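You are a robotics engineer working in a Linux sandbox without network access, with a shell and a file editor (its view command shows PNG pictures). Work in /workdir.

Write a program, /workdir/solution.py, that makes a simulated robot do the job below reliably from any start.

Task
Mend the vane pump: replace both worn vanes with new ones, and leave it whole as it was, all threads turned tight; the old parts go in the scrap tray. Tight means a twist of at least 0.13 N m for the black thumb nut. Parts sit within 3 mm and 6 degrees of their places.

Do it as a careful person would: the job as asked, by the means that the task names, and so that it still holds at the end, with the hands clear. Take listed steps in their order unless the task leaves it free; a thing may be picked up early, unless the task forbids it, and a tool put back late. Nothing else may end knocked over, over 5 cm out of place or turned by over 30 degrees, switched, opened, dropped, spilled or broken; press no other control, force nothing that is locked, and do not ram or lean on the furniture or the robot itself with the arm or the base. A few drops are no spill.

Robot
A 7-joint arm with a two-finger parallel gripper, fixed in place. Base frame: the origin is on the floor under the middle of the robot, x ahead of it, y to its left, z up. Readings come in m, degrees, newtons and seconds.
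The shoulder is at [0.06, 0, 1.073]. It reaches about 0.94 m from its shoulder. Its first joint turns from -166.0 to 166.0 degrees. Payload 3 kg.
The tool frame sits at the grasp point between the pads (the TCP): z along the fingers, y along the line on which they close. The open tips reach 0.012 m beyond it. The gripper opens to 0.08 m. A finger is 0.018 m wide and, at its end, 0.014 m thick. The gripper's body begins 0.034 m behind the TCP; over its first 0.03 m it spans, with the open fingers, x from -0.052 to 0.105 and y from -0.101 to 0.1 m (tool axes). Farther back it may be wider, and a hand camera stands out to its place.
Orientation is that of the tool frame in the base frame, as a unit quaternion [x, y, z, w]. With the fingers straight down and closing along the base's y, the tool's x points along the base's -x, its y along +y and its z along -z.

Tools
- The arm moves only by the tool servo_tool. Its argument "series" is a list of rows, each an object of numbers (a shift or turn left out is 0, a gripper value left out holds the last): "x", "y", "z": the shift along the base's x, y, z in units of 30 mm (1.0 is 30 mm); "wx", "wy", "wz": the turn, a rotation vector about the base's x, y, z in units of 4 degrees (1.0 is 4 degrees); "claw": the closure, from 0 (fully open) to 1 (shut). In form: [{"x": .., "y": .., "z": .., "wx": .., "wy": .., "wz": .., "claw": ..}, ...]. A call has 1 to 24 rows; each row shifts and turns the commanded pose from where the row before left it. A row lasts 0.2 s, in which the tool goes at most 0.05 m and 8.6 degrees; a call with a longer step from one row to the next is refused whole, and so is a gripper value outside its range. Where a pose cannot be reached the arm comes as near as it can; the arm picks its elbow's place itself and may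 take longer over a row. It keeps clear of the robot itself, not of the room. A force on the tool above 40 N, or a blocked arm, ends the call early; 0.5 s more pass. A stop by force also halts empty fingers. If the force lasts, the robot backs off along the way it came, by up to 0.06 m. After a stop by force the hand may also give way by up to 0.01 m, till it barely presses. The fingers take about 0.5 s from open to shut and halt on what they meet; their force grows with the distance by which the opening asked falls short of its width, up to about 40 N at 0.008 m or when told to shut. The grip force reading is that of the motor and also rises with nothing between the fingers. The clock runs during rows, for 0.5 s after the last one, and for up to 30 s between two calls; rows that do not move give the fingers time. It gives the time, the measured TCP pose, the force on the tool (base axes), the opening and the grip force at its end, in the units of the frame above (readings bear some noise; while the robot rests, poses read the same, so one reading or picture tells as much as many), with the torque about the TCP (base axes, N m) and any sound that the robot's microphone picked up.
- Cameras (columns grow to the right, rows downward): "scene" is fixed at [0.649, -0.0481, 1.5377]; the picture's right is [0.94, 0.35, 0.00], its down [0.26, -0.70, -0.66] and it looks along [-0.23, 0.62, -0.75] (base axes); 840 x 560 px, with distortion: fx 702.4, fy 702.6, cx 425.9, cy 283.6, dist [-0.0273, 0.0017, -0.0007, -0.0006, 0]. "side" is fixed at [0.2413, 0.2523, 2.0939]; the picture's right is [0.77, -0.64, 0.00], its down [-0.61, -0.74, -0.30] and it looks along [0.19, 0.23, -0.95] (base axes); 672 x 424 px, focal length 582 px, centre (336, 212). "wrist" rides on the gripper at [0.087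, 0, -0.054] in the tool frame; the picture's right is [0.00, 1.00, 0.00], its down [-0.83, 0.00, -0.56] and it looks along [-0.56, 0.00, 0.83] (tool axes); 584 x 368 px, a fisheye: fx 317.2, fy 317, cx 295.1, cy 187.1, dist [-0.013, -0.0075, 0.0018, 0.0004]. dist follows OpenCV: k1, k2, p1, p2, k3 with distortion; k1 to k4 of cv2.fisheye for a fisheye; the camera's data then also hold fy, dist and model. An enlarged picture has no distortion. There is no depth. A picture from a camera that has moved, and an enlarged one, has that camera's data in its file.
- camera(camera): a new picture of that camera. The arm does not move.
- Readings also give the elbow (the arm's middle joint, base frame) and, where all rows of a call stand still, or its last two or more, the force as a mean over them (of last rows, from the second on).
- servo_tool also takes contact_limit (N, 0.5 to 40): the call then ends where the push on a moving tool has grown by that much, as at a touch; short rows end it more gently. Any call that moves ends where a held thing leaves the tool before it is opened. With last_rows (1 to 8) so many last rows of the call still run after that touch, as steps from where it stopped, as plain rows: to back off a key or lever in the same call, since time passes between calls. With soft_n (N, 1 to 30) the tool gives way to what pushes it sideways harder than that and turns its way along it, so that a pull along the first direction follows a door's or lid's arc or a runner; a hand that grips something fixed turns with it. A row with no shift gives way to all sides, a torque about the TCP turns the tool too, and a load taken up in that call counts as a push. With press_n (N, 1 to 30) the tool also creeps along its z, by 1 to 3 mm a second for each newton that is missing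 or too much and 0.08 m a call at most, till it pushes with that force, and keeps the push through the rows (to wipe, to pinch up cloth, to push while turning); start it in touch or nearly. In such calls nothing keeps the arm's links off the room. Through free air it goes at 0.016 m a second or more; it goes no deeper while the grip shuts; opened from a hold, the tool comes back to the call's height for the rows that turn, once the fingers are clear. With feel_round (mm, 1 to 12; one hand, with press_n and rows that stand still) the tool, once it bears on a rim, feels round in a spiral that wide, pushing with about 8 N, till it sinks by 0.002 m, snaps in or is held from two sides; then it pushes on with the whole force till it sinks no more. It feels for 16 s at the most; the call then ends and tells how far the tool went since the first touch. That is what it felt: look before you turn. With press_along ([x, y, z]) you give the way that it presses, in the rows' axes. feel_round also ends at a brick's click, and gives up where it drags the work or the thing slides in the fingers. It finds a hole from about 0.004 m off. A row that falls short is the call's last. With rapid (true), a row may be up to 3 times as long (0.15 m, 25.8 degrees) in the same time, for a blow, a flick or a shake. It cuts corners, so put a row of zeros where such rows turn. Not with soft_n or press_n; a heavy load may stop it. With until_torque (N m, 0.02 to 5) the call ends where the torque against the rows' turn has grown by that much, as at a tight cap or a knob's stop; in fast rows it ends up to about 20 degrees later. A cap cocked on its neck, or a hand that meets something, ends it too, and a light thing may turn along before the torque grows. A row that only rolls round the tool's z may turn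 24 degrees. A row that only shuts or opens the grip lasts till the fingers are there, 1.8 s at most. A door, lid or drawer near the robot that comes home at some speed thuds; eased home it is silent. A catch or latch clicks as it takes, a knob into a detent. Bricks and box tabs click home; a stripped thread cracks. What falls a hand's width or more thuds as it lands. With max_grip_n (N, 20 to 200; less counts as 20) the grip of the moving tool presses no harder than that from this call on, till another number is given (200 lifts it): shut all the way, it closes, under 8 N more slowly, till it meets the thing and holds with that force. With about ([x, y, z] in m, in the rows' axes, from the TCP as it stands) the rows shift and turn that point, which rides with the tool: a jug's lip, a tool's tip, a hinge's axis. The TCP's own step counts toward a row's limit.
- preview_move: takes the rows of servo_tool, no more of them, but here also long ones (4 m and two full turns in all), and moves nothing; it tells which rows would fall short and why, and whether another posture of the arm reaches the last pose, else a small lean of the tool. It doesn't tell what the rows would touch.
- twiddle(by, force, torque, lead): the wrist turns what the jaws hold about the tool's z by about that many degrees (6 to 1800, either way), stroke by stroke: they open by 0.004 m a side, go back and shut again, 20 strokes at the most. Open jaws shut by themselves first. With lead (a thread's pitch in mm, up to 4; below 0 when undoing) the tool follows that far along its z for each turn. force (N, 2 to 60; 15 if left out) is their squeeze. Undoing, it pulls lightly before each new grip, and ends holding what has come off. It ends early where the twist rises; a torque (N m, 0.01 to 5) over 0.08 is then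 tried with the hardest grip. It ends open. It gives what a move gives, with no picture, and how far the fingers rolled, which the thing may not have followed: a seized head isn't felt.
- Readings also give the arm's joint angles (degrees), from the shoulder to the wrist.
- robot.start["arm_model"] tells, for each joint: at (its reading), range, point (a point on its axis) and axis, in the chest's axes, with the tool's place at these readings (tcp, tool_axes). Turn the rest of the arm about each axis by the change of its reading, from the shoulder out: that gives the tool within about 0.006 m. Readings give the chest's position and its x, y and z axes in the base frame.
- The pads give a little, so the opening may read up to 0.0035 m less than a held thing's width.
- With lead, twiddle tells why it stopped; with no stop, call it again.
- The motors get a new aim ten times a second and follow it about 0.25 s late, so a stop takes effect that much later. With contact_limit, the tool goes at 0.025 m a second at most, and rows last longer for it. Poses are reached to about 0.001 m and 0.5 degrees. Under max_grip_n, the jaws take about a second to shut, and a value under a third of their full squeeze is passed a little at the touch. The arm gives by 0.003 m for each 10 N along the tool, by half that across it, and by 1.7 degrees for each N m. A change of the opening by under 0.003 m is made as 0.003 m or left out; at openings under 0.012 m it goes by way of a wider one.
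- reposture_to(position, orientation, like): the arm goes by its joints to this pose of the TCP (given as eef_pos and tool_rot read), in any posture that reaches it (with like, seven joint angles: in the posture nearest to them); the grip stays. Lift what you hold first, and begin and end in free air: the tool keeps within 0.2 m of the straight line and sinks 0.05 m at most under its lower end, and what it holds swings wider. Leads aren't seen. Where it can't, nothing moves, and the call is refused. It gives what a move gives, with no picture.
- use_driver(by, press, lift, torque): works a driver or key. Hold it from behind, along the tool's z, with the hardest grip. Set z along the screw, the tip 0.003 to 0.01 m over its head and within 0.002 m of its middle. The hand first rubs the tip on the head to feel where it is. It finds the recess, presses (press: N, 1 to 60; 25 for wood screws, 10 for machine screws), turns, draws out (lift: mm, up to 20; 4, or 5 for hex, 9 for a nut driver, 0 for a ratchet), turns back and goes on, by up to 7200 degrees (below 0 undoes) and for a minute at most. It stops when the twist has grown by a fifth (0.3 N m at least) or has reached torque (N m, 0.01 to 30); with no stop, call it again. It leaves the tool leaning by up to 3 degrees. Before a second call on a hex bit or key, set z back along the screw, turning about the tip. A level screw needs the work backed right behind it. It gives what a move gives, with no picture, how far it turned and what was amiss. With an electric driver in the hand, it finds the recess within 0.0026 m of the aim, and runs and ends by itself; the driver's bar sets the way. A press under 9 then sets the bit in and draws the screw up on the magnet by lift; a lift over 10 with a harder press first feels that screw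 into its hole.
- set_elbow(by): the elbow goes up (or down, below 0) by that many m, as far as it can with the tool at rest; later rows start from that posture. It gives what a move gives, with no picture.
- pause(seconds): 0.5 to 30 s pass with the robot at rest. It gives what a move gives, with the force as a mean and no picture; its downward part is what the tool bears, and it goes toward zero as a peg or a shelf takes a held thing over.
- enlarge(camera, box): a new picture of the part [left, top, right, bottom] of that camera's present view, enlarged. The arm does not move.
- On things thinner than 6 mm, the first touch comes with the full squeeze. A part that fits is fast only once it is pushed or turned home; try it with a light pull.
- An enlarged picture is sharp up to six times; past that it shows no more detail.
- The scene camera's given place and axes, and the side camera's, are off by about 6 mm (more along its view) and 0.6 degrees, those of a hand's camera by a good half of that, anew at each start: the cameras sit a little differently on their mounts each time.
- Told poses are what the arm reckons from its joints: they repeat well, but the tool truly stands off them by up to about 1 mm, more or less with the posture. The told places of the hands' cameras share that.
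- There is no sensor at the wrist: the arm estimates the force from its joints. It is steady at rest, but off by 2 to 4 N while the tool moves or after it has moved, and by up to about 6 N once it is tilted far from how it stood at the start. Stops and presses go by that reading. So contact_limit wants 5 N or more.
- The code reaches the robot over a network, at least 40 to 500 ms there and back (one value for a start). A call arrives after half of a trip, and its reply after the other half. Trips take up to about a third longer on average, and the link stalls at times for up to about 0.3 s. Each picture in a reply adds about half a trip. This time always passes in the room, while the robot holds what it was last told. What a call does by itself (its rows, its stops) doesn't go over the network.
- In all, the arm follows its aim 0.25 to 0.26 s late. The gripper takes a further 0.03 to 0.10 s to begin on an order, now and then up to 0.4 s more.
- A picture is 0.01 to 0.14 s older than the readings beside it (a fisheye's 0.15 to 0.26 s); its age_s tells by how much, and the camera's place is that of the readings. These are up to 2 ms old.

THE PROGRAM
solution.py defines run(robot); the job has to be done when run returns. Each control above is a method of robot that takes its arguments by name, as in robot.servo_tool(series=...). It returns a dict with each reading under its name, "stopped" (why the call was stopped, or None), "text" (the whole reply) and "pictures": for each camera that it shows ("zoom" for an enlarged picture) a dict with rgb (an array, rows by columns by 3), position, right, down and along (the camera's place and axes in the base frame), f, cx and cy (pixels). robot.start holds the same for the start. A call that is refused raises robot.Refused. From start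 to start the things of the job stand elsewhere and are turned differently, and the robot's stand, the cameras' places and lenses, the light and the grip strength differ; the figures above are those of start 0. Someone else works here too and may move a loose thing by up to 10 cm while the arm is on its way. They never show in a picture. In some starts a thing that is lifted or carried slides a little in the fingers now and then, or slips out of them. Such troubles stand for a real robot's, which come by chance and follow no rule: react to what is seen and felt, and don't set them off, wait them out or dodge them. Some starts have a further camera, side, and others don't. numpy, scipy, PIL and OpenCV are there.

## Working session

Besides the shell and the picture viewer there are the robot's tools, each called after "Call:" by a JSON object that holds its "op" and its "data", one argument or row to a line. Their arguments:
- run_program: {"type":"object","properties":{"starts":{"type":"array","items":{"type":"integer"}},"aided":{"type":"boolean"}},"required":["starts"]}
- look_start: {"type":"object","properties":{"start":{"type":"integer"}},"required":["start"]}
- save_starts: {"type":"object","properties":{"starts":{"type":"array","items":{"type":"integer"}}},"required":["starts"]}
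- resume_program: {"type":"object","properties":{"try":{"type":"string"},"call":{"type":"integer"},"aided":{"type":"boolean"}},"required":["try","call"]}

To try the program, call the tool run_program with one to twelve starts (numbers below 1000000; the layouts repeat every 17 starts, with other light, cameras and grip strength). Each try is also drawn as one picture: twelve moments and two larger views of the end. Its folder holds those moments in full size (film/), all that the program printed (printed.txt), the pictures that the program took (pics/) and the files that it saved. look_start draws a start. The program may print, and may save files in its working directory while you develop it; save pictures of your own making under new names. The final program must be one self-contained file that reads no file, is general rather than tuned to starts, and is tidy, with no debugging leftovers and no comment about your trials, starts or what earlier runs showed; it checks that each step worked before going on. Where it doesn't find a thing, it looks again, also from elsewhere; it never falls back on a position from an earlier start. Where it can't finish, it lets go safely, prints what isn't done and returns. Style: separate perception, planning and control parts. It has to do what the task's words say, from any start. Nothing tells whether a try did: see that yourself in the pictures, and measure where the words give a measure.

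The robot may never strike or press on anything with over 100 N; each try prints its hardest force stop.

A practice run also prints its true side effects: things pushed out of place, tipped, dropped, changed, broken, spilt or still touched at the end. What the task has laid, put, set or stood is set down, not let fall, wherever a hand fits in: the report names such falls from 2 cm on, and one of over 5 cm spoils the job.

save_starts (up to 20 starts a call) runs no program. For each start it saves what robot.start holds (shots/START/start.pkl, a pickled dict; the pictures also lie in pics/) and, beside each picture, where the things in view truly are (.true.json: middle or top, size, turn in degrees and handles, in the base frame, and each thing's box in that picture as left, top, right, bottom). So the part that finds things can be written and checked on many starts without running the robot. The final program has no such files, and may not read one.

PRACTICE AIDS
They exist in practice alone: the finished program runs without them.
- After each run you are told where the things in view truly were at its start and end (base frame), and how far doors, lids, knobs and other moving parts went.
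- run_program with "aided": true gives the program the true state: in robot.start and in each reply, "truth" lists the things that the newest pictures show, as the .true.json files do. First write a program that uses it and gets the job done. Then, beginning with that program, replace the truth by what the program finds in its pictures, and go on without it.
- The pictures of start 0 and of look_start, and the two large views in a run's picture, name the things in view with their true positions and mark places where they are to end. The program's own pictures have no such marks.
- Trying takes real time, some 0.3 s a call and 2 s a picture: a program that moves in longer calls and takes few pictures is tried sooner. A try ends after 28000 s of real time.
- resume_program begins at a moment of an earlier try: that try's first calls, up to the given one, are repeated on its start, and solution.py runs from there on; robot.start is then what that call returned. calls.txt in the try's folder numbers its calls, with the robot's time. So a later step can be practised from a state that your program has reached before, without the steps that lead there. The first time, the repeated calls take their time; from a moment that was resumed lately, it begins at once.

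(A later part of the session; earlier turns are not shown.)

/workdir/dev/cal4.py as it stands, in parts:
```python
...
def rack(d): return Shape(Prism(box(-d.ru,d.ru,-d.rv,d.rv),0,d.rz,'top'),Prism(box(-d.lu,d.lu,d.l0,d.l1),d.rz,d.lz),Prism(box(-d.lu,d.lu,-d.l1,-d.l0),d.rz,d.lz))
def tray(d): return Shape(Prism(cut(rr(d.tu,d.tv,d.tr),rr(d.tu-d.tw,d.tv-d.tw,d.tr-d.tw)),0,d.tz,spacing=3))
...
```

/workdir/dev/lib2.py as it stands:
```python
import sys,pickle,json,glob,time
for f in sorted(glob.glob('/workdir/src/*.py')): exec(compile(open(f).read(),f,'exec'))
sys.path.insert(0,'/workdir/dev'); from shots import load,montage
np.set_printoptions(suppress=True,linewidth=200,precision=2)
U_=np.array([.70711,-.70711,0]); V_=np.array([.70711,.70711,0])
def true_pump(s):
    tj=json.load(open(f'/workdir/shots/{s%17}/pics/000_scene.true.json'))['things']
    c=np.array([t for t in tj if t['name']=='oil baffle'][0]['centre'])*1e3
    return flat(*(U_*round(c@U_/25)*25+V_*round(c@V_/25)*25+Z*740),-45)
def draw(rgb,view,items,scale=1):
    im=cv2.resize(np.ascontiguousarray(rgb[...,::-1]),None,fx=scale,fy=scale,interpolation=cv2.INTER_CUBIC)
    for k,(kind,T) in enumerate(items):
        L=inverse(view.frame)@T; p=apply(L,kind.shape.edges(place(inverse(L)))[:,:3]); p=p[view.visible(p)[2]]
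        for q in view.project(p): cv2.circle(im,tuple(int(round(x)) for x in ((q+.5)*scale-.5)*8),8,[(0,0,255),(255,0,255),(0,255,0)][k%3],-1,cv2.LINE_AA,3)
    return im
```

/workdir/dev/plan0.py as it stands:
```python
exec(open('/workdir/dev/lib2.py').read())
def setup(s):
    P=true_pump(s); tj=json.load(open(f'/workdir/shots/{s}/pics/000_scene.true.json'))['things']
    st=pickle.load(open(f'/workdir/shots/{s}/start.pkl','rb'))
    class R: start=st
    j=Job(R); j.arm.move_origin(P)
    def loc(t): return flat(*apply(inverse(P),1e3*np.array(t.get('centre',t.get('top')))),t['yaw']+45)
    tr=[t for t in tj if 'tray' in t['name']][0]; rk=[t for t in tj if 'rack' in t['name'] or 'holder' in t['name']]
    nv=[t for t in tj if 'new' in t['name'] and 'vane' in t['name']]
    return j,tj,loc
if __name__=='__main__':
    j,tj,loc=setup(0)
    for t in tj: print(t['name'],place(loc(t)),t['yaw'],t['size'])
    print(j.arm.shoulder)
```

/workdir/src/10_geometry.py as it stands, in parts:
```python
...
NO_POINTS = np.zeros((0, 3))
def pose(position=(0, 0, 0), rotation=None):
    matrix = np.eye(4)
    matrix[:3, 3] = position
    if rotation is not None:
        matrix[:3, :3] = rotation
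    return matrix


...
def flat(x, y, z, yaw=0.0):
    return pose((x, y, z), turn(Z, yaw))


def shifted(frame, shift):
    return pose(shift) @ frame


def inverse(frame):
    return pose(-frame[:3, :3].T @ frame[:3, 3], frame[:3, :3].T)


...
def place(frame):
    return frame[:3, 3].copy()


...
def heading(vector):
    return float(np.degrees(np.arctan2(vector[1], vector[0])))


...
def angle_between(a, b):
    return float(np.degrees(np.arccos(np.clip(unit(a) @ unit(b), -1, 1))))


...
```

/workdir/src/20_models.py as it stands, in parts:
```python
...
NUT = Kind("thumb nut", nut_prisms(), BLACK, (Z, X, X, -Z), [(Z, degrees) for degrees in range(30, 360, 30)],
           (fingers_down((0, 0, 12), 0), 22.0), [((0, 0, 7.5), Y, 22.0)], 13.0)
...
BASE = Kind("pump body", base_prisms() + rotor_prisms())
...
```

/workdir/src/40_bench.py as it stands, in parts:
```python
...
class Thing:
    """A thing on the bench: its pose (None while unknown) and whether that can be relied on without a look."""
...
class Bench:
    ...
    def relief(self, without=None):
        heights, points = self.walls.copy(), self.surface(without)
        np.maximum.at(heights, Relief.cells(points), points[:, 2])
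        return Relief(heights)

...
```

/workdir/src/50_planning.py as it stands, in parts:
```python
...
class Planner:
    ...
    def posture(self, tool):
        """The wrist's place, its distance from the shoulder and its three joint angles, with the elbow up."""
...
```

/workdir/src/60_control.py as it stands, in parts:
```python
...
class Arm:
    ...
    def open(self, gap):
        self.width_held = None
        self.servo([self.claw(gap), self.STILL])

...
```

```bash
cd /workdir && cat > dev/plan1.py <<'EOF'
exec(open('/workdir/dev/plan0.py').read().split("if __name__")[0])
def P(T): return f"{np.round(place(T)).astype(int).tolist()} h={heading(T[:3,0]):.0f} lean={angle_between(T[:3,2],-Z):.0f}"
for s in map(int,sys.argv[1:]):
    j,tj,loc=setup(s); b=j.bench
    b.things=[Thing(BASE,np.eye(4)),*j.nuts,*j.worn,*j.parts,j.tray,j.rack,*j.new]
    j.tray.pose=shifted(loc([t for t in tj if 'tray' in t['name']][0]),8*Z); j.rack.pose=flat(300,70,7)
    j.new[0].pose=flat(274,70,18.5); j.new[1].pose=flat(326,70,18.5)
    b.mat[175:500,60:1060]=True
    pl=j.planner; print('start',s,'tray',place(j.tray.pose),'sh',j.arm.shoulder)
    def tm(f,*a):
        t=time.time(); r=f(*a); t=time.time()-t
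        if t>1: print('    slow',f.__name__,round(t,1))
        return r
    for th in [*j.nuts,*j.parts[::-1]]:
        if th.kind is NUT: th.pose=shifted(th.pose,6.3*Z)
        g=tm(pl.fitting_grasps,th); plan=tm(pl.to_mat,th,g)
        if not plan: print('  NO PLAN',th.kind.name,len(g)); continue
        g,T=plan; th.pose=T@g.hold
        print(f'  {th.kind.name}: {P(g.tool)} o={g.opening} back={g.back} c={g.cost:.1f} -> {P(T)} roll {pl.posture(g.tool).roll:.0f}->{pl.posture(T).roll:.0f} z={th.pose[2,3]:.1f}', len(tm(pl.viewpoints,b.relief(),T,place(th.pose),150,2,NO_POINTS)))
    for th in j.worn:
        g=tm(pl.fitting_grasps,th); plan=tm(pl.to_tray,th,g,j.tray)
        if not plan: print('  NO PLAN',th.kind.name,len(g)); th.pose=None; continue
        g,T=plan; th.pose=T@g.hold
        print(f'  {th.kind.name}: {P(g.tool)} o={g.opening} back={g.back} c={g.cost:.1f} -> {P(T)} roll {pl.posture(g.tool).roll:.0f}->{pl.posture(T).roll:.0f} z={th.pose[2,3]:.1f}', len(tm(pl.viewpoints,b.relief(),T,place(th.pose),150,2,NO_POINTS)))
    for th,seat in zip([*j.new,*j.parts,*j.nuts],[*j.vane_seats,*j.part_seats,*j.nut_seats]):
        plan=tm(pl.to_seat,th,seat)
        if not plan:
            g=tm(pl.any_grasps,th); plan=tm(pl.to_mat,th,g)
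            if not plan: print('  NO PLAN',th.kind.name,len(g)); th.pose=seat; continue
            g,T=plan; th.pose=T@g.hold
            print(f'  REGRIP {th.kind.name}: {P(g.tool)} w={g.width} o={g.opening} back={g.back} c={g.cost:.1f} -> {P(T)} thing {P(th.pose)}')
            plan=tm(pl.to_seat,th,seat)
            if not plan: print('  NO PLAN 2'); th.pose=seat; continue
        g,goal=plan; T=goal@inverse(g.hold); th.pose=seat
        print(f'  {th.kind.name}: {P(g.tool)} o={g.opening} back={g.back} c={g.cost:.1f} -> {P(T)} roll {pl.posture(g.tool).roll:.0f}->{pl.posture(T).roll:.0f}')
EOF
time python dev/plan1.py 0 2
```

```text
start 0 tray [-278.8    59.18   12.  ] sh [  92.49 -682.5   332.9 ]
  thumb nut: [42, 0, 86] h=0 lean=0 o=42.0 back=0.0 c=0.4 -> [-152, -88, 24] h=0 lean=0 roll -86->-68 z=12.0 2
  thumb nut: [-42, 0, 86] h=0 lean=0 o=42.0 back=0.0 c=0.4 -> [152, -88, 24] h=0 lean=0 roll -79->-96 z=12.0 2
  oil baffle: [0, 0, 68] h=0 lean=0 o=66.0 back=0.0 c=1.0 -> [184, 8, 14] h=0 lean=0 roll -82->-98 z=7.0 2
  end cover: [0, 0, 60] h=0 lean=0 o=79.2 back=0.0 c=0.4 -> [-248, -88, 14] h=0 lean=0 roll -82->-60 z=9.0 2
  stator ring: [0, 0, 38] h=0 lean=0 o=79.2 back=0.0 c=0.3 -> [248, -88, 22] h=0 lean=0 roll -82->-105 z=15.0 2
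  worn vane: [24, -12, 43] h=0 lean=0 o=14.0 back=0.0 c=0.6 -> [-289, 37, 30] h=-60 lean=12 roll -84->-3 z=20.0 2
  worn vane: [-24, -11, 43] h=0 lean=0 o=14.0 back=0.0 c=0.6 -> [-262, 56, 30] h=90 lean=12 roll -80->-149 z=20.0 2
  new vane: [285, 70, 31] h=0 lean=0 o=24.0 back=0.0 c=1.2 -> [24, -12, 43] h=0 lean=0 roll -104->-84
  new vane: [315, 70, 31] h=0 lean=0 o=24.0 back=0.0 c=1.4 -> [-24, -12, 43] h=0 lean=0 roll -106->-80
  stator ring: [248, -88, 22] h=0 lean=0 o=79.2 back=0.0 c=0.3 -> [0, 0, 38] h=0 lean=0 roll -105->-82
  end cover: [-248, -88, 14] h=0 lean=0 o=79.2 back=0.0 c=0.4 -> [0, 0, 60] h=0 lean=0 roll -60->-82
  oil baffle: [184, 8, 14] h=0 lean=0 o=66.0 back=0.0 c=1.0 -> [0, 0, 68] h=0 lean=0 roll -98->-82
  thumb nut: [-152, -88, 24] h=0 lean=0 o=42.0 back=0.0 c=0.4 -> [42, 0, 80] h=0 lean=0 roll -68->-86
  thumb nut: [152, -88, 24] h=0 lean=0 o=42.0 back=0.0 c=0.4 -> [-42, 0, 80] h=0 lean=0 roll -96->-79
start 2 tray [-297.49  -54.67   12.  ] sh [  -7.58 -682.57  333.1 ]
  thumb nut: [42, 0, 86] h=0 lean=0 o=42.0 back=0.0 c=0.4 -> [-152, -88, 24] h=0 lean=0 roll -94->-76 z=12.0 2
  thumb nut: [-42, 0, 86] h=0 lean=0 o=42.0 back=0.0 c=0.4 -> [152, -88, 24] h=0 lean=0 roll -87->-105 z=12.0 2
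  oil baffle: [0, 0, 68] h=0 lean=0 o=66.0 back=0.0 c=1.0 -> [216, -24, 14] h=0 lean=0 roll -91->-109 z=7.0 2
  end cover: [0, 0, 60] h=0 lean=0 o=79.2 back=0.0 c=0.4 -> [232, -136, 14] h=0 lean=0 roll -91->-114 z=9.0 2
  stator ring: [0, 0, 38] h=0 lean=0 o=79.2 back=0.0 c=0.3 -> [88, -152, 22] h=0 lean=0 roll -91->-100 z=15.0 2
  worn vane: [24, -12, 43] h=0 lean=0 o=14.0 back=0.0 c=0.6 -> [-305, -62, 31] h=0 lean=0 roll -93->-64 z=18.5 2
  worn vane: [-24, -11, 43] h=0 lean=0 o=14.0 back=0.0 c=0.6 -> [-290, -48, 31] h=0 lean=0 roll -89->-66 z=18.5 2
  REGRIP new vane: [274, 69, 31] h=-90 lean=10 w=17.0 o=37.0 back=0.0 c=2.2 -> [-184, -9, 27] h=-90 lean=10 thing [-184, -8, 15] h=-0 lean=180
  new vane: [-173, -8, 27] h=-0 lean=0 o=24.0 back=0.0 c=0.6 -> [24, -12, 43] h=0 lean=0 roll -76->-93
  REGRIP new vane: [326, 69, 31] h=-90 lean=15 w=17.0 o=37.0 back=0.0 c=2.5 -> [-184, -9, 27] h=-120 lean=15 thing [-184, -8, 15] h=-30 lean=180
  new vane: [-194, -2, 27] h=-30 lean=0 o=24.0 back=0.0 c=0.6 -> [-24, -12, 43] h=-0 lean=0 roll -45->-89
  stator ring: [88, -152, 22] h=0 lean=0 o=79.2 back=0.0 c=0.4 -> [0, 0, 38] h=0 lean=0 roll -100->-91
  end cover: [232, -136, 14] h=0 lean=0 o=79.2 back=0.0 c=0.4 -> [0, 0, 60] h=0 lean=0 roll -114->-91
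  oil baffle: [216, -24, 14] h=0 lean=0 o=66.0 back=0.0 c=1.0 -> [0, 0, 68] h=0 lean=0 roll -109->-91
  thumb nut: [-152, -88, 24] h=0 lean=0 o=42.0 back=0.0 c=0.4 -> [42, 0, 80] h=0 lean=0 roll -76->-94
  thumb nut: [152, -88, 24] h=0 lean=0 o=42.0 back=0.0 c=0.4 -> [-42, 0, 80] h=0 lean=0 roll -105->-87
real	0m5.161s
user	0m9.271s
sys	0m0.089s
```

Call:
{"op": "run_program", "data": {
  "starts": [0,2,6,8],
  "aided": true
}}

```text
start 0: the program ran to its end; ended at 1013 s after 429 calls; force stops 1, the hardest at 50 N; side effects: none; picture: runs/011_start0/film.png
truly, at the start (base frame, m): stator ring middle [0.477, 0.548, 0.771], turned -45.0 degrees; end cover middle [0.477, 0.548, 0.795], turned -45.0 degrees; oil baffle middle [0.477, 0.548, 0.801], turned -45.0 degrees; new vane middle [0.72, 0.404, 0.759], turned -45.0 degrees; new vane middle [0.757, 0.367, 0.759], turned -45.0 degrees; black thumb nut middle [0.447, 0.578, 0.808], turned -45.0 degrees; black thumb nut middle [0.507, 0.518, 0.808], turned -45.0 degrees; scrap tray top [0.322, 0.787, 0.744], turned -13.0 degrees
truly, at the end (base frame, m): stator ring middle [0.432, 0.379, 0.755], turned -45.0 degrees; end cover middle [0.308, 0.504, 0.749], turned -45.0 degrees; oil baffle middle [0.614, 0.424, 0.747], turned -45.0 degrees; new vane middle [0.72, 0.404, 0.759], turned -45.0 degrees; new vane middle [0.285, 0.661, 0.742], turned 105.0 degrees; black thumb nut middle [0.523, 0.379, 0.752], turned 83.0 degrees; black thumb nut middle [0.308, 0.594, 0.752], turned 78.0 degrees; worn vane middle [0.346, 0.788, 0.759], turned 45.0 degrees; worn vane middle [0.303, 0.797, 0.759], turned -105.0 degrees; scrap tray top [0.322, 0.787, 0.744], turned -13.0 degrees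; scrap tray middle [0.322, 0.787, 0.752], turned -13.0 degrees; vane pump leaflet middle [0.627, 0.842, 0.873], turned -44.0 degrees
Not done: put a new vane in the rotor; put a new vane in the rotor; push the new vanes home; put the stator ri

start 2: the program ran to its end; ended at 907 s after 345 calls; force stops 0; side effects: none; picture: runs/011_start2/film.png
truly, at the start (base frame, m): stator ring middle [0.548, 0.477, 0.771], turned -45.0 degrees; end cover middle [0.548, 0.477, 0.795], turned -45.0 degrees; oil baffle middle [0.548, 0.477, 0.801], turned -45.0 degrees; new vane middle [0.791, 0.333, 0.759], turned -45.0 degrees; new vane middle [0.828, 0.296, 0.759], turned -45.0 degrees; black thumb nut middle [0.518, 0.507, 0.808], turned -45.0 degrees; black thumb nut middle [0.578, 0.448, 0.808], turned -45.0 degrees; scrap tray top [0.299, 0.649, 0.744], turned -25.0 degrees; scrap tray middle [0.299, 0.649, 0.752], turned -25.0 degrees
truly, at the end (base frame, m): stator ring middle [0.377, 0.431, 0.755], turned -45.0 degrees; end cover middle [0.684, 0.285, 0.749], turned -45.0 degrees; oil baffle middle [0.503, 0.306, 0.747], turned -45.0 degrees; new vane middle [0.791, 0.333, 0.759], turned -45.0 degrees; new vane middle [0.555, 0.437, 0.765], turned -133.0 degrees; black thumb nut middle [0.594, 0.308, 0.752], turned 74.0 degrees; black thumb nut middle [0.377, 0.52, 0.752], turned 74.0 degrees; worn vane middle [0.316, 0.641, 0.759], turned -45.0 degrees; worn vane middle [0.281, 0.658, 0.759], turned -45.0 degrees; scrap tray top [0.299, 0.649, 0.744], turned -25.0 degrees; vane pump leaflet middle [0.751, 0.649, 0.873], turned -59.0 degrees; scrap tray middle [0.299, 0.649, 0.752], turned -25.0 degrees
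Trouble in the step 'put a new vane in the rotor': the new vane cannot be taken as it lies.
Trouble in the step 'put a new vane in the rotor': the new vane cannot be taken as it lies.
Not done: put a new vane in the rotor; put a new vane in the rotor; push the new vanes home; put the stator ri

start 6: the program ran to its end; ended at 1027 s after 423 calls; force stops 0; side effects: none; picture: runs/011_start6/film.png
truly, at the start (base frame, m): stator ring middle [0.513, 0.371, 0.771], turned -45.0 degrees; end cover middle [0.513, 0.371, 0.795], turned -45.0 degrees; oil baffle middle [0.513, 0.371, 0.801], turned -45.0 degrees; new vane middle [0.756, 0.227, 0.759], turned -45.0 degrees; new vane middle [0.793, 0.19, 0.759], turned -45.0 degrees; black thumb nut middle [0.483, 0.401, 0.808], turned -45.0 degrees; black thumb nut middle [0.542, 0.342, 0.808], turned -45.0 degrees; scrap tray top [0.288, 0.527, 0.744], turned -70.0 degrees
truly, at the end (base frame, m): stator ring middle [0.693, 0.134, 0.755], turned -45.0 degrees; end cover middle [0.399, 0.609, 0.749], turned -45.0 degrees; oil baffle middle [0.591, 0.212, 0.747], turned -45.0 degrees; new vane middle [0.756, 0.227, 0.759], turned -45.0 degrees; new vane middle [0.348, 0.414, 0.742], turned 75.0 degrees; black thumb nut middle [0.671, 0.292, 0.752], turned 82.0 degrees; black thumb nut middle [0.467, 0.542, 0.752], turned 74.0 degrees; worn vane middle [0.294, 0.509, 0.759], turned -45.0 degrees; worn vane middle [0.282, 0.545, 0.759], turned -45.0 degrees; scrap tray top [0.288, 0.527, 0.744], turned -70.0 degrees; scrap tray middle [0.288, 0.527, 0.752], turned -70.0 degrees; vane pump leaflet middle [0.69, 0.618, 0.873], turned -47.0 degrees
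Not done: put a new vane in the rotor; put a new vane in the rotor; push the new vanes home; put the stator ri

start 8: the program ran to its end; ended at 750 s after 356 calls; force stops 9, the hardest at 40 N; side effects: none; picture: runs/011_start8/film.png
truly, at the start (base frame, m): stator ring middle [0.336, 0.477, 0.771], turned -45.0 degrees; end cover middle [0.336, 0.477, 0.795], turned -45.0 degrees; oil baffle middle [0.336, 0.477, 0.801], turned -45.0 degrees; new vane middle [0.579, 0.333, 0.759], turned -45.0 degrees; new vane middle [0.616, 0.296, 0.759], turned -45.0 degrees; black thumb nut middle [0.306, 0.507, 0.808], turned -45.0 degrees; black thumb nut middle [0.366, 0.448, 0.808], turned -45.0 degrees; scrap tray top [0.173, 0.742, 0.744], turned -45.0 degrees; scrap tray middle [0.173, 0.742, 0.752], turned -45.0 degrees
truly, at the end (base frame, m): stator ring middle [0.46, 0.341, 0.755], turned -45.0 degrees; end cover middle [0.179, 0.559, 0.749], turned -45.0 degrees; oil baffle middle [0.293, 0.648, 0.747], turned -45.0 degrees; new vane middle [0.545, 0.512, 0.742], turned -45.0 degrees; new vane middle [0.616, 0.296, 0.759], turned -45.0 degrees; black thumb nut middle [0.472, 0.538, 0.75], turned 52.0 degrees; black thumb nut middle [0.506, 0.436, 0.752], turned 77.0 degrees; worn vane middle [0.16, 0.758, 0.759], turned -45.0 degrees; worn vane middle [0.189, 0.728, 0.759], turned -45.0 degrees; scrap tray top [0.173, 0.742, 0.744], turned -45.0 degrees; vane pump leaflet middle [0.567, 0.676, 0.873], turned -32.0 degrees; pump motor middle [0.86, 0.433, 0.81], turned -51.0 degrees
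Trouble in the step 'put a new vane in the rotor': something is in the way of the fingers.
Trouble in the step 'put a new vane in the rotor': something is in the way of the fingers.
Not done: put a new vane in the rotor; put a new vane in the rotor; push the new vanes home; put the stator ri
```

```bash
cd /workdir && grep -v '^    ' runs/011_start0/log.txt | cut -c1-210
```

```text
 STEP find the pump t=0.0 #0
  EXCESS -1.0649699433259343
  ORIGIN [-50.94 725.28 740.15] -45.08 camera [ 1.58 -0.44  1.17] [0.21 0.2  0.18]
 STEP find the scrap tray and the new vanes t=42.9 #15
  SEARCH scrap tray r420 [([-277.0, 61.0, 12.0], 0.56), ([-268.0, 48.0, 11.0], 0.4)] cpu 3.0 pic 6
  SEARCH scrap tray r25 [([-278.0, 59.0, 13.0], 0.68), ([-258.0, 56.0, 12.0], 0.3)] cpu 1.9 pic 8
  INSPECT scrap tray 0.68 [-278.2, 58.6, 12.9] h=-148 z=[-0.0, 0.0, 1.0] TRUE err [-0.3, 0.1, 1.0] yaw 32 tilt 0 cpu 2.2 pic 8
  SEARCH vane rack r420 [([301.0, 69.0, 6.0], 0.58), ([393.0, 288.0, 8.0], 0.45)] cpu 2.6 pic 8
  SEARCH vane rack r25 [([300.0, 70.0, 6.0], 0.56)] cpu 1.9 pic 10
  INSPECT vane rack 0.63 [299.9, 70.5, 4.1] h=-0 z=[-0.0, 0.0, 1.0]  cpu 2.3 pic 10
  SEARCH new vane r50 [([326.0, 70.0, 19.0], 0.84)] cpu 2.0 pic 12
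  SEARCH new vane r50 [([274.0, 70.0, 18.0], 0.83)] cpu 1.5 pic 12
 STEP take a thumb nut off t=92.8 #34
  PICK thumb nut [42.0, 0.0, 86.3] h=0 z=[0.0, 0.0, -1.0] w=22.0 o=42.0 back=0.0 cost=0.4 fit=True
  PUT [-152.0, -88.0, 24.0] h=0 z=[0.0, 0.0, -1.0] thing [-151.7, -88.0, 12.5] h=0 z=[0.0, 0.0, 1.0]
  RELEASE [-152.0, -88.1, 12.2] h=-0 z=[0.0, -0.0, 1.0]
 STEP take a thumb nut off t=218.8 #79
  PICK thumb nut [-42.0, 0.0, 86.3] h=0 z=[0.0, 0.0, -1.0] w=22.0 o=42.0 back=0.0 cost=0.4 fit=True
  PUT [152.0, -88.0, 24.0] h=0 z=[0.0, 0.0, -1.0] thing [151.8, -88.0, 11.7] h=0 z=[0.0, 0.0, 1.0]
  RELEASE [151.7, -88.0, 12.1] h=-0 z=[0.0, 0.0, 1.0]
 STEP take the oil baffle off t=335.2 #118
  PICK oil baffle [0.0, 0.0, 68.5] h=0 z=[0.0, 0.0, -1.0] w=46.0 o=66.0 back=0.0 cost=1.0 fit=True
  PUT [184.0, 8.0, 14.5] h=0 z=[0.0, 0.0, -1.0] thing [183.8, 8.0, 7.3] h=0 z=[0.0, 0.0, 1.0]
  RELEASE [184.0, 8.5, 7.3] h=0 z=[0.0, 0.0, 1.0]
 STEP take the end cover off t=360.8 #131
  PICK end cover [0.0, 0.0, 59.5] h=0 z=[0.0, 0.0, -1.0] w=59.2 o=79.2 back=0.0 cost=0.4 fit=True
  PUT [-88.0, -152.0, 13.5] h=0 z=[0.0, 0.0, -1.0] thing [-88.0, -152.0, 8.4] h=0 z=[0.0, 0.0, 1.0]
  RELEASE [-88.2, -151.6, 8.8] h=0 z=[0.0, -0.0, 1.0]
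 STEP take the stator ring off t=383.6 #141
  PICK stator ring [0.0, 0.0, 38.0] h=0 z=[0.0, 0.0, -1.0] w=59.2 o=79.2 back=0.0 cost=0.3 fit=True
  PUT [88.0, -152.0, 22.0] h=0 z=[0.0, 0.0, -1.0] thing [88.0, -152.0, 15.2] h=0 z=[0.0, 0.0, 1.0]
  RELEASE [88.0, -152.0, 15.1] h=0 z=[0.0, -0.0, 1.0]
 STEP put a worn vane in the scrap tray t=411.7 #152
  SEARCH scrap tray r25 [([-279.0, 59.0, 12.0], 0.7), ([-293.0, 53.0, 11.0], 0.4)] cpu 1.8 pic 14
  INSPECT scrap tray 0.70 [-278.9, 58.8, 12.4] h=-147 z=[-0.0, -0.0, 1.0] TRUE err [-0.9, 0.3, 0.6] yaw 32 tilt 0 cpu 2.2 pic 14
  PICK worn vane [24.0, -11.5, 43.3] h=0 z=[0.0, 0.0, -1.0] w=4.0 o=14.0 back=0.0 cost=0.6 fit=True
  PUT [-288.9, 36.2, 30.6] h=-60 z=[-0.1, 0.18, -0.98] thing [-295.9, 48.3, 20.3] h=-60 z=[0.1, -0.18, 0.98]
  RELEASE [-296.4, 48.2, 19.8] h=-60 z=[0.1, -0.18, 0.98]
  SEARCH worn vane r25 [([-299.0, 52.0, 18.0], 0.88)] cpu 1.9 pic 16
  INSPECT worn vane 0.88 [-299.5, 52.3, 18.1] h=-59 z=[0.0, 0.0, 1.0] TRUE err [-1.0, 0.2, -0.7] yaw -60 tilt 0 cpu 2.2 pic 16
  SEARCH scrap tray r25 [([-279.0, 59.0, 13.0], 0.7), ([-266.0, 70.0, 11.0], 0.39)] cpu 1.7 pic 18
  INSPECT scrap tray 0.70 [-278.7, 58.6, 12.5] h=-148 z=[-0.0, 0.0, 1.0] TRUE err [-0.7, 0.1, 0.7] yaw 32 tilt 0 cpu 2.1 pic 18
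 STEP put a worn vane in the scrap tray t=469.1 #177
  SEARCH scrap tray r25 [([-279.0, 59.0, 13.0], 0.69)] cpu 1.7 pic 20
  INSPECT scrap tray 0.69 [-278.6, 58.6, 12.5] h=-148 z=[-0.0, 0.0, 1.0] TRUE err [-0.7, 0.1, 0.6] yaw 32 tilt 0 cpu 2.1 pic 20
  PICK worn vane [-24.0, -11.5, 43.3] h=0 z=[0.0, 0.0, -1.0] w=4.0 o=14.0 back=0.0 cost=0.6 fit=True
  PUT [-261.7, 55.6, 30.6] h=90 z=[0.0, 0.21, -0.98] thing [-261.7, 69.5, 20.6] h=90 z=[-0.0, -0.21, 0.98]
  RELEASE [-261.8, 70.0, 20.2] h=90 z=[0.0, -0.21, 0.98]
  SEARCH worn vane r25 [([-262.0, 76.0, 18.0], 0.87)] cpu 1.8 pic 22
  INSPECT worn vane 0.87 [-262.4, 76.0, 18.3] h=90 z=[-0.0, -0.0, 1.0] TRUE err [-0.7, -0.2, -0.6] yaw 90 tilt 0 cpu 2.2 pic 22
  SEARCH scrap tray r25 [([-280.0, 60.0, 12.0], 0.7), ([-263.0, 70.0, 12.0], 0.32)] cpu 1.7 pic 24
  INSPECT scrap tray 0.70 [-279.6, 60.0, 11.9] h=-148 z=[-0.0, 0.0, 1.0] TRUE err [-1.7, 1.5, 0.0] yaw 32 tilt 0 cpu 2.1 pic 24
 STEP put a new vane in the rotor t=524.1 #199
  INSPECT new vane 0.84 [325.7, 70.4, 18.3] h=-180 z=[0.0, -0.0, 1.0] TRUE err [-0.9, 0.4, -0.6] yaw 0 tilt 0 cpu 0.4 pic 26
  PICK new vane [314.5, 70.3, 31.1] h=-180 z=[-0.0, 0.0, -1.0] w=4.0 o=24.0 back=0.0 cost=1.5 fit=True
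  HOLD [ 8.48 -0.14  0.9 ] [  0.19 -48.86   0.4 ] TRUE err [9.8, -0.2, -1.5] yaw 180 tilt 0 pic 27
  FEEL from [5.8, -12.0, 83.4] h=0 z=[0.75, -0.0, -0.66]
  FEEL to [26.2, -15.5, 65.5] h=7 z=[0.75, 0.02, -0.66]
  FEEL from [26.2, -15.7, 62.8] h=7 z=[0.75, 0.02, -0.66]
  FEEL to [41.3, -20.2, 49.0] h=12 z=[0.75, 0.03, -0.66]
  FEEL from [41.1, -20.2, 49.0] h=12 z=[0.75, 0.04, -0.66]
  FEEL to [51.4, -26.6, 46.5] h=12 z=[0.74, 0.06, -0.67]
  FEEL from [50.4, -26.9, 45.2] h=12 z=[0.74, 0.06, -0.67]
  FEEL to [63.1, -29.8, 39.5] h=17 z=[0.71, 0.09, -0.7]
  RELEASE [71.1, -29.0, 27.9] h=12 z=[0.04, 0.09, 0.99]
  SEARCH new vane r25 [([64.0, -49.0, 10.0], 0.94)] cpu 1.6 pic 29
  INSPECT new vane 0.94 [63.7, -49.3, 9.9] h=-42 z=[0.66, 0.75, 0.0] TRUE err [-0.7, 0.6, 0.1] yaw 138 tilt 90 cpu 2.0 pic 29
  PICK new vane [64.0, -49.6, 19.7] h=-42 z=[-0.08, 0.08, -0.99] w=29.0 o=49.0 back=0.0 cost=1.6 fit=False
  PUT [-216.7, -55.6, 14.5] h=-30 z=[0.0, 0.0, -1.0] thing [-216.0, -56.0, 4.4] h=-30 z=[0.5, 0.87, -0.0]
  RELEASE [-216.3, -55.5, 3.8] h=-30 z=[0.5, 0.86, -0.0]
  INSPECT new vane 0.84 [-215.1, -55.8, 3.6] h=-30 z=[0.5, 0.87, -0.01] TRUE err [-1.0, 0.2, 1.8] yaw 150 tilt 90 cpu 0.4 pic 31
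  PICK new vane [-215.0, -55.8, 13.4] h=-30 z=[-0.04, 0.01, -1.0] w=29.0 o=49.0 back=0.0 cost=1.5 fit=False
  PUT [-216.3, -55.9, 13.8] h=-30 z=[0.0, 0.0, -1.0] thing [-215.9, -56.1, 3.8] h=-30 z=[0.5, 0.87, 0.0]
  RELEASE [-216.4, -56.8, 2.8] h=-30 z=[0.5, 0.87, -0.0]
  INSPECT new vane 0.84 [-216.6, -56.8, 3.7] h=-30 z=[0.5, 0.87, -0.01] TRUE err [-1.0, 0.6, 1.9] yaw 150 tilt 90 cpu 0.4 pic 33
  PICK new vane [-216.5, -56.9, 13.4] h=-30 z=[-0.04, 0.01, -1.0] w=29.0 o=49.0 back=0.0 cost=1.5 fit=False
  PUT [-216.2, -55.9, 13.7] h=-30 z=[0.0, 0.0, -1.0] thing [-215.2, -56.4, 4.7] h=-30 z=[0.5, 0.87, 0.0]
  RELEASE [-214.9, -56.4, 3.7] h=-30 z=[0.5, 0.86, -0.0]
  INSPECT new vane 0.88 [-215.2, -56.2, 2.8] h=-30 z=[0.5, 0.87, -0.01] TRUE err [-1.1, 1.1, 1.0] yaw 150 tilt 90 cpu 0.4 pic 35
  PICK new vane [-215.3, -56.2, 13.3] h=-30 z=[0.02, -0.02, -1.0] w=29.0 o=49.0 back=0.0 cost=1.5 fit=False
  PUT [-215.8, -56.2, 13.8] h=-30 z=[0.0, 0.0, -1.0] thing [-216.1, -55.9, 3.9] h=-30 z=[0.5, 0.87, 0.0]
  RELEASE [-216.0, -55.9, 3.0] h=-30 z=[0.5, 0.87, -0.0]
  INSPECT new vane 0.84 [-215.7, -55.8, 3.2] h=-29 z=[0.49, 0.87, -0.02] TRUE err [-0.9, 0.8, 1.3] yaw 150 tilt 90 cpu 0.4 pic 37
  PICK new vane [-215.8, -55.7, 13.6] h=-30 z=[0.03, -0.03, -1.0] w=29.0 o=49.0 back=0.0 cost=1.5 fit=False
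  PUT [-215.8, -56.3, 13.8] h=-30 z=[0.0, 0.0, -1.0] thing [-215.8, -56.1, 3.2] h=-30 z=[0.5, 0.87, 0.0]
  RELEASE [-216.4, -56.1, 3.5] h=-30 z=[0.5, 0.86, -0.0]
  INSPECT new vane 0.85 [-216.2, -56.0, 3.7] h=-30 z=[0.5, 0.87, -0.01] TRUE err [-0.7, -0.1, 1.9] yaw 150 tilt 90 cpu 0.4 pic 39
  PICK new vane [-216.1, -56.1, 13.4] h=-30 z=[-0.04, 0.01, -1.0] w=29.0 o=49.0 back=0.0 cost=1.5 fit=False
  PUT [-216.3, -55.9, 13.8] h=-30 z=[0.0, 0.0, -1.0] thing [-216.1, -56.0, 3.5] h=-30 z=[0.5, 0.87, 0.0]
  RELEASE [-215.6, -55.9, 3.9] h=-30 z=[0.5, 0.87, -0.0]
  INSPECT new vane 0.86 [-215.8, -55.9, 3.2] h=-30 z=[0.5, 0.87, -0.01] TRUE err [-1.0, 0.7, 1.4] yaw 150 tilt 90 cpu 0.4 pic 41
  PICK new vane [-215.9, -55.8, 13.5] h=-30 z=[0.03, -0.03, -1.0] w=29.0 o=49.0 back=0.0 cost=1.5 fit=False
  PUT [-215.8, -56.2, 13.7] h=-30 z=[0.0, 0.0, -1.0] thing [-216.4, -55.7, 2.8] h=-30 z=[0.5, 0.87, 0.0]
  RELEASE [-216.9, -55.8, 3.3] h=-30 z=[0.5, 0.87, 0.0]
  INSPECT new vane 0.86 [-216.8, -55.5, 3.2] h=-29 z=[0.49, 0.87, -0.01] TRUE err [-1.3, 0.5, 1.3] yaw 150 tilt 90 cpu 0.4 pic 43
  PICK new vane [-216.9, -55.4, 13.5] h=-29 z=[0.03, -0.03, -1.0] w=29.0 o=49.0 back=0.0 cost=1.5 fit=False
  PUT [-215.8, -56.2, 13.7] h=-30 z=[0.0, 0.0, -1.0] thing [-215.6, -56.2, 3.6] h=-30 z=[0.5, 0.87, 0.0]
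  RELEASE [-215.9, -55.6, 3.3] h=-30 z=[0.5, 0.86, 0.0]
  INSPECT new vane 0.86 [-215.7, -55.6, 3.2] h=-30 z=[0.5, 0.86, 0.0] TRUE err [-0.8, 1.1, 1.3] yaw 150 tilt 90 cpu 0.4 pic 45
  PICK new vane [-215.8, -55.5, 13.1] h=-30 z=[0.04, -0.02, -1.0] w=29.0 o=49.0 back=0.0 cost=1.5 fit=False
  PUT [-215.7, -56.1, 13.3] h=-30 z=[0.0, 0.0, -1.0] thing [-216.1, -55.9, 3.7] h=-30 z=[0.5, 0.87, 0.0]
  RELEASE [-216.3, -54.9, 3.5] h=-30 z=[0.5, 0.87, 0.0]
  INSPECT new vane 0.87 [-216.7, -55.1, 3.1] h=-30 z=[0.5, 0.87, -0.01] TRUE err [-1.1, 0.9, 1.3] yaw 150 tilt 90 cpu 0.4 pic 47
  PICK new vane [-216.8, -55.0, 13.5] h=-30 z=[0.02, -0.03, -1.0] w=29.0 o=49.0 back=0.0 cost=1.5 fit=False
  PUT [-215.8, -56.2, 13.7] h=-30 z=[0.0, 0.0, -1.0] thing [-215.6, -56.2, 3.0] h=-30 z=[0.5, 0.87, 0.0]
  RELEASE [-215.5, -56.0, 3.1] h=-30 z=[0.5, 0.86, 0.0]
  INSPECT new vane 0.87 [-215.8, -56.2, 3.8] h=-30 z=[0.51, 0.86, -0.0] TRUE err [-0.9, 0.5, 1.9] yaw 150 tilt 90 cpu 0.4 pic 49
  PICK new vane [-215.6, -56.3, 13.1] h=-30 z=[-0.03, 0.02, -1.0] w=29.0 o=49.0 back=0.0 cost=1.5 fit=False
  PUT [-216.2, -55.9, 13.4] h=-30 z=[0.0, 0.0, -1.0] thing [-215.8, -56.1, 3.8] h=-30 z=[0.5, 0.87, 0.0]
  RELEASE [-215.4, -56.3, 4.0] h=-30 z=[0.5, 0.87, -0.0]
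Not done: put a new vane in the rotor; put a new vane in the rotor; push the new vanes home; put the stator ring back; put the end cover back; put the oil baffle back; screw a thumb nut on tight; screw a thumb 
```

```bash
cd /workdir && grep -v '^    ' runs/011_start8/log.txt | cut -c1-210
```

```text
 STEP find the pump t=0.0 #0
  EXCESS -3.315380507972691
  ORIGIN [-100.12  575.94  740.6 ] -45.56 camera [1.47 0.92 5.57] [0.01 0.15 0.11]
 STEP find the scrap tray and the new vanes t=39.0 #15
  SEARCH scrap tray r420 [([-303.0, 62.0, 10.0], 0.42), ([-277.0, 71.0, 15.0], 0.4)] cpu 2.9 pic 6
  SEARCH scrap tray r25 [([-303.0, 70.0, 12.0], 0.63), ([-302.0, 51.0, 13.0], 0.29)] cpu 2.0 pic 8
  INSPECT scrap tray 0.63 [-302.8, 70.4, 12.0] h=-0 z=[0.0, -0.0, 1.0] TRUE err [0.1, 2.3, 0.6] yaw 1 tilt 0 cpu 2.3 pic 8
  SEARCH vane rack r420 [([302.0, 70.0, 6.0], 0.55), ([184.0, 108.0, 11.0], 0.38)] cpu 2.7 pic 8
  INSPECT vane rack 0.71 [299.3, 72.9, 4.6] h=0 z=[-0.0, 0.0, 1.0]  cpu 0.4 pic 10
  SEARCH new vane r50 [([273.0, 73.0, 18.0], 0.86)] cpu 1.9 pic 12
  SEARCH new vane r50 [([325.0, 73.0, 18.0], 0.84)] cpu 1.6 pic 12
 STEP take a thumb nut off t=85.1 #34
  PICK thumb nut [42.0, 0.0, 86.3] h=0 z=[0.0, 0.0, -1.0] w=22.0 o=42.0 back=0.0 cost=0.4 fit=True
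  PUT [152.0, 88.0, 24.0] h=0 z=[0.0, 0.0, -1.0] thing [152.0, 88.0, 12.0] h=0 z=[0.0, 0.0, 1.0]
Trouble in the step 'take a thumb nut off': something lies where it was to be put.
  PUT [88.0, 152.0, 24.0] h=0 z=[0.0, 0.0, -1.0] thing [88.0, 152.0, 12.0] h=0 z=[0.0, 0.0, 1.0]
  RELEASE [148.9, 92.6, 46.3] h=-0 z=[0.0, -0.02, 1.0]
  SEARCH thumb nut r25 [([148.0, 93.0, 12.0], 0.81)] cpu 2.3 pic 14
  INSPECT thumb nut 0.81 [148.4, 92.6, 11.9] h=0 z=[0.0, 0.0, 1.0] TRUE err [-0.3, 1.0, 0.5] yaw 123 tilt 0 cpu 2.7 pic 14
 STEP take a thumb nut off t=200.1 #79
  PICK thumb nut [-42.0, 0.0, 86.3] h=0 z=[0.0, 0.0, -1.0] w=22.0 o=42.0 back=0.0 cost=0.4 fit=True
  PUT [88.0, 152.0, 24.0] h=0 z=[0.0, 0.0, -1.0] thing [87.8, 152.0, 12.4] h=0 z=[0.0, 0.0, 1.0]
Trouble in the step 'take a thumb nut off': the arm did not get there (stopped in row 11: the force on the tool passed its limit at 40 N (the readings are from after the stop); the commanded pose is now the mea
  PUT [88.2, 152.0, 23.6] h=0 z=[0.0, 0.0, -1.0] thing [88.0, 152.0, 12.0] h=0 z=[0.0, 0.0, 1.0]
  RELEASE [63.4, 129.6, 63.6] h=0 z=[-0.0, -0.03, 1.0]
  SEARCH thumb nut r25 [([52.0, 140.0, 9.0], 0.78)] cpu 1.9 pic 16
  INSPECT thumb nut 0.78 [52.2, 140.0, 9.4] h=147 z=[-0.8, 0.53, 0.27] TRUE err [0.1, 1.3, 0.0] yaw 98 tilt 76 cpu 2.4 pic 16
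 STEP take the oil baffle off t=316.9 #124
  PICK oil baffle [0.0, 0.0, 68.5] h=0 z=[0.0, 0.0, -1.0] w=46.0 o=66.0 back=0.0 cost=1.0 fit=True
  PUT [-152.0, 88.0, 14.5] h=0 z=[0.0, 0.0, -1.0] thing [-152.1, 88.0, 6.8] h=0 z=[0.0, 0.0, 1.0]
Trouble in the step 'take the oil baffle off': the arm did not get there (stopped in row 13: the force on the tool passed its limit at 40 N (the readings are from after the stop); the commanded pose is now the 
  PUT [-151.9, 88.0, 14.7] h=0 z=[0.0, 0.0, -1.0] thing [-152.0, 88.0, 7.0] h=0 z=[0.0, 0.0, 1.0]
  RELEASE [-151.6, 87.5, 35.0] h=0 z=[0.0, -0.01, 1.0]
  SEARCH oil baffle r25 [([-152.0, 89.0, 7.0], 0.82)] cpu 2.5 pic 18
  INSPECT oil baffle 0.82 [-152.0, 88.7, 7.0] h=0 z=[0.0, -0.0, 1.0] TRUE err [-0.2, 0.7, 0.6] yaw 1 tilt 0 cpu 2.9 pic 18
 STEP take the end cover off t=349.9 #144
  PICK end cover [0.0, 0.0, 59.5] h=0 z=[0.0, 0.0, -1.0] w=59.2 o=79.2 back=0.0 cost=0.4 fit=True
  PUT [-168.0, -56.0, 13.5] h=0 z=[0.0, 0.0, -1.0] thing [-168.0, -56.0, 8.5] h=0 z=[0.0, 0.0, 1.0]
  RELEASE [-168.0, -55.5, 8.7] h=0 z=[-0.0, 0.0, 1.0]
 STEP take the stator ring off t=373.4 #154
  PICK stator ring [0.0, 0.0, 38.0] h=0 z=[0.0, 0.0, -1.0] w=59.2 o=79.2 back=0.0 cost=0.3 fit=True
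  PUT [184.0, -8.0, 22.0] h=0 z=[0.0, 0.0, -1.0] thing [184.3, -8.0, 14.9] h=0 z=[0.0, 0.0, 1.0]
  RELEASE [184.5, -8.2, 14.6] h=0 z=[0.0, 0.0, 1.0]
 STEP put a worn vane in the scrap tray t=396.1 #165
  INSPECT scrap tray 0.74 [-302.3, 70.0, 12.9] h=-0 z=[-0.0, -0.0, 1.0] TRUE err [0.6, 1.9, 1.5] yaw 1 tilt 0 cpu 0.4 pic 20
  PICK worn vane [24.0, -11.5, 43.3] h=0 z=[0.0, 0.0, -1.0] w=4.0 o=14.0 back=0.0 cost=0.6 fit=True
  PUT [-271.1, 69.9, 32.2] h=0 z=[0.0, 0.0, -1.0] thing [-282.6, 69.9, 18.9] h=0 z=[0.0, 0.0, 1.0]
  RELEASE [-282.4, 70.3, 18.1] h=0 z=[0.0, 0.01, 1.0]
  INSPECT worn vane 0.82 [-281.9, 71.1, 18.4] h=-0 z=[-0.0, 0.0, 1.0] TRUE err [-0.2, 1.4, 0.0] yaw 1 tilt 0 cpu 0.4 pic 22
  SEARCH scrap tray r25 [([-302.0, 70.0, 13.0], 0.68), ([-319.0, 71.0, 13.0], 0.34)] cpu 1.9 pic 24
  INSPECT scrap tray 0.68 [-302.4, 70.5, 12.6] h=180 z=[0.0, 0.0, 1.0] TRUE err [0.5, 2.4, 1.2] yaw 1 tilt 0 cpu 2.2 pic 24
 STEP put a worn vane in the scrap tray t=446.7 #191
  INSPECT scrap tray 0.76 [-302.2, 69.8, 13.5] h=180 z=[-0.0, 0.0, 1.0] TRUE err [0.7, 1.7, 2.1] yaw 1 tilt 0 cpu 0.4 pic 26
  PICK worn vane [-24.0, -11.5, 43.3] h=0 z=[0.0, 0.0, -1.0] w=4.0 o=14.0 back=0.0 cost=0.6 fit=True
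  PUT [-333.4, 69.8, 32.8] h=0 z=[0.0, 0.0, -1.0] thing [-321.7, 69.8, 20.0] h=0 z=[0.0, 0.0, 1.0]
  RELEASE [-322.8, 70.4, 18.3] h=1 z=[-0.0, 0.0, 1.0]
  INSPECT worn vane 0.85 [-323.1, 71.1, 18.4] h=0 z=[0.0, 0.0, 1.0] TRUE err [0.3, 1.1, -0.0] yaw 1 tilt 0 cpu 0.4 pic 28
  INSPECT scrap tray 0.75 [-302.1, 69.5, 13.8] h=180 z=[-0.0, -0.0, 1.0] TRUE err [0.8, 1.4, 2.4] yaw 1 tilt 0 cpu 0.4 pic 30
 STEP put a new vane in the rotor t=502.2 #219
  INSPECT new vane 0.87 [273.3, 72.8, 18.5] h=0 z=[0.0, 0.0, 1.0] TRUE err [-0.1, 1.2, 0.1] yaw 1 tilt 0 cpu 0.4 pic 32
  PICK new vane [284.5, 72.9, 31.3] h=0 z=[-0.0, -0.0, -1.0] w=4.0 o=24.0 back=0.0 cost=0.6 fit=True
  HOLD [ 7.83 -0.1   3.01] [  0.11 -29.25   0.16] TRUE err [7.3, 0.3, -3.2] yaw 1 tilt 0 pic 33
  FEEL from [10.2, -12.1, 85.1] h=0 z=[0.49, 0.0, -0.87]
  FEEL to [26.4, -11.8, 53.3] h=1 z=[0.47, 0.01, -0.88]
  FEEL from [26.3, -11.8, 53.1] h=1 z=[0.47, 0.01, -0.88]
  FEEL to [27.1, -12.0, 47.9] h=2 z=[0.39, 0.03, -0.92]
  FEEL from [27.1, -12.0, 47.9] h=2 z=[0.39, 0.03, -0.92]
  FEEL to [27.1, -11.8, 47.8] h=3 z=[0.39, 0.03, -0.92]
  RELEASE [30.6, -11.4, 31.8] h=3 z=[0.11, -0.01, 0.99]
  INSPECT new vane 0.93 [29.0, -10.2, 30.3] h=2 z=[0.0, -0.0, 1.0] TRUE err [-0.5, 1.1, -0.1] yaw 3 tilt 0 cpu 0.4 pic 35
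  PICK new vane [29.0, -10.2, 43.3] h=2 z=[-0.0, 0.0, -1.0] w=4.0 o=24.0 back=0.0 cost=1.4 fit=False
  PUT [120.0, 152.0, 27.5] h=0 z=[0.0, 0.0, -1.0] thing [120.2, 152.0, 14.6] h=0 z=[0.0, 0.0, 1.0]
Trouble in the step 'put a new vane in the rotor': the arm did not get there (stopped in row 11: the force on the tool passed its limit at 40 N (the readings are from after the stop); the commanded pose is now 
  PUT [119.8, 152.0, 27.4] h=0 z=[0.0, 0.0, -1.0] thing [120.0, 152.0, 14.5] h=0 z=[0.0, 0.0, 1.0]
  RELEASE [120.6, 154.6, 48.8] h=0 z=[0.02, -0.06, 1.0]
  SEARCH new vane r25 [([121.0, 173.0, 3.0], 0.9)] cpu 1.7 pic 37
  INSPECT new vane 0.90 [121.3, 173.1, 3.1] h=-1 z=[0.01, 1.0, 0.02] TRUE err [-0.4, 0.4, 1.7] yaw 1 tilt 90 cpu 2.1 pic 37
  PICK new vane [121.3, 173.1, 13.4] h=-1 z=[0.02, 0.02, -1.0] w=29.0 o=49.0 back=0.0 cost=1.5 fit=False
Trouble in the step 'put a new vane in the rotor': the arm did not get there (stopped in row 14: the force on the tool passed its limit at 40 N (the readings are from after the stop); the commanded pose is now 
  PICK new vane [121.3, 173.1, 13.4] h=-1 z=[0.02, 0.02, -1.0] w=29.0 o=49.0 back=0.0 cost=1.5 fit=False
Trouble in the step 'put a new vane in the rotor': something is in the way of the fingers.
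  INSPECT new vane 0.86 [121.4, 173.2, 3.8] h=-0 z=[0.01, 1.0, 0.01] TRUE err [-0.4, 0.5, 2.3] yaw 1 tilt 90 cpu 0.4 pic 39
  PICK new vane [121.3, 173.2, 13.3] h=-0 z=[0.04, 0.01, -1.0] w=29.0 o=49.0 back=0.0 cost=1.5 fit=False
Trouble in the step 'put a new vane in the rotor': something is in the way of the fingers.
  INSPECT new vane 0.89 [121.0, 173.2, 3.4] h=-1 z=[0.01, 1.0, 0.01] TRUE err [-0.8, 0.5, 2.0] yaw 1 tilt 90 cpu 0.4 pic 41
  PICK new vane [120.9, 173.2, 13.2] h=-0 z=[0.03, 0.01, -1.0] w=29.0 o=49.0 back=0.0 cost=1.5 fit=False
Trouble in the step 'put a new vane in the rotor': something is in the way of the fingers.
  INSPECT new vane 0.85 [121.4, 173.3, 3.7] h=-0 z=[0.01, 1.0, 0.0] TRUE err [-0.4, 0.6, 2.3] yaw 1 tilt 90 cpu 0.4 pic 43
  PICK new vane [121.2, 173.3, 13.2] h=-0 z=[0.04, 0.0, -1.0] w=29.0 o=49.0 back=0.0 cost=1.5 fit=False
Trouble in the step 'put a new vane in the rotor': something is in the way of the fingers.
  INSPECT new vane 0.87 [121.3, 173.3, 3.8] h=-0 z=[0.01, 1.0, 0.0] TRUE err [-0.5, 0.6, 2.4] yaw 1 tilt 90 cpu 0.4 pic 45
  PICK new vane [121.2, 173.3, 13.2] h=-0 z=[0.03, 0.0, -1.0] w=29.0 o=49.0 back=0.0 cost=1.5 fit=False
Trouble in the step 'put a new vane in the rotor': something is in the way of the fingers.
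  INSPECT new vane 0.86 [121.2, 173.6, 3.1] h=-0 z=[0.0, 1.0, 0.0] TRUE err [-0.6, 0.9, 1.7] yaw 1 tilt 90 cpu 0.4 pic 47
  PICK new vane [121.1, 173.6, 13.0] h=-0 z=[0.03, 0.0, -1.0] w=29.0 o=49.0 back=0.0 cost=1.5 fit=False
Trouble in the step 'put a new vane in the rotor': something is in the way of the fingers.
  INSPECT new vane 0.88 [121.2, 173.4, 2.9] h=-0 z=[0.01, 1.0, 0.0] TRUE err [-0.6, 0.8, 1.5] yaw 1 tilt 90 cpu 0.4 pic 49
  PICK new vane [121.1, 173.4, 13.0] h=-0 z=[0.02, 0.0, -1.0] w=29.0 o=49.0 back=0.0 cost=1.5 fit=False
Trouble in the step 'put a new vane in the rotor': something is in the way of the fingers.
  INSPECT new vane 0.86 [121.4, 173.3, 3.5] h=-1 z=[0.01, 1.0, 0.01] TRUE err [-0.4, 0.6, 2.1] yaw 1 tilt 90 cpu 0.4 pic 51
  PICK new vane [121.3, 173.2, 13.2] h=-0 z=[0.04, 0.01, -1.0] w=29.0 o=49.0 back=0.0 cost=1.5 fit=False
Trouble in the step 'put a new vane in the rotor': something is in the way of the fingers.
  INSPECT new vane 0.87 [121.2, 173.4, 3.2] h=-0 z=[0.01, 1.0, 0.0] TRUE err [-0.6, 0.7, 1.8] yaw 1 tilt 90 cpu 0.4 pic 53
  PICK new vane [121.1, 173.4, 13.0] h=-0 z=[0.03, 0.0, -1.0] w=29.0 o=49.0 back=0.0 cost=1.5 fit=False
Trouble in the step 'put a new vane in the rotor': something is in the way of the fingers.
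Not done: put a new vane in the rotor; put a new vane in the rotor; push the new vanes home; put the stator ring back; put the end cover back; put the oil baffle back; screw a thumb nut on tight; screw a thumb 
```

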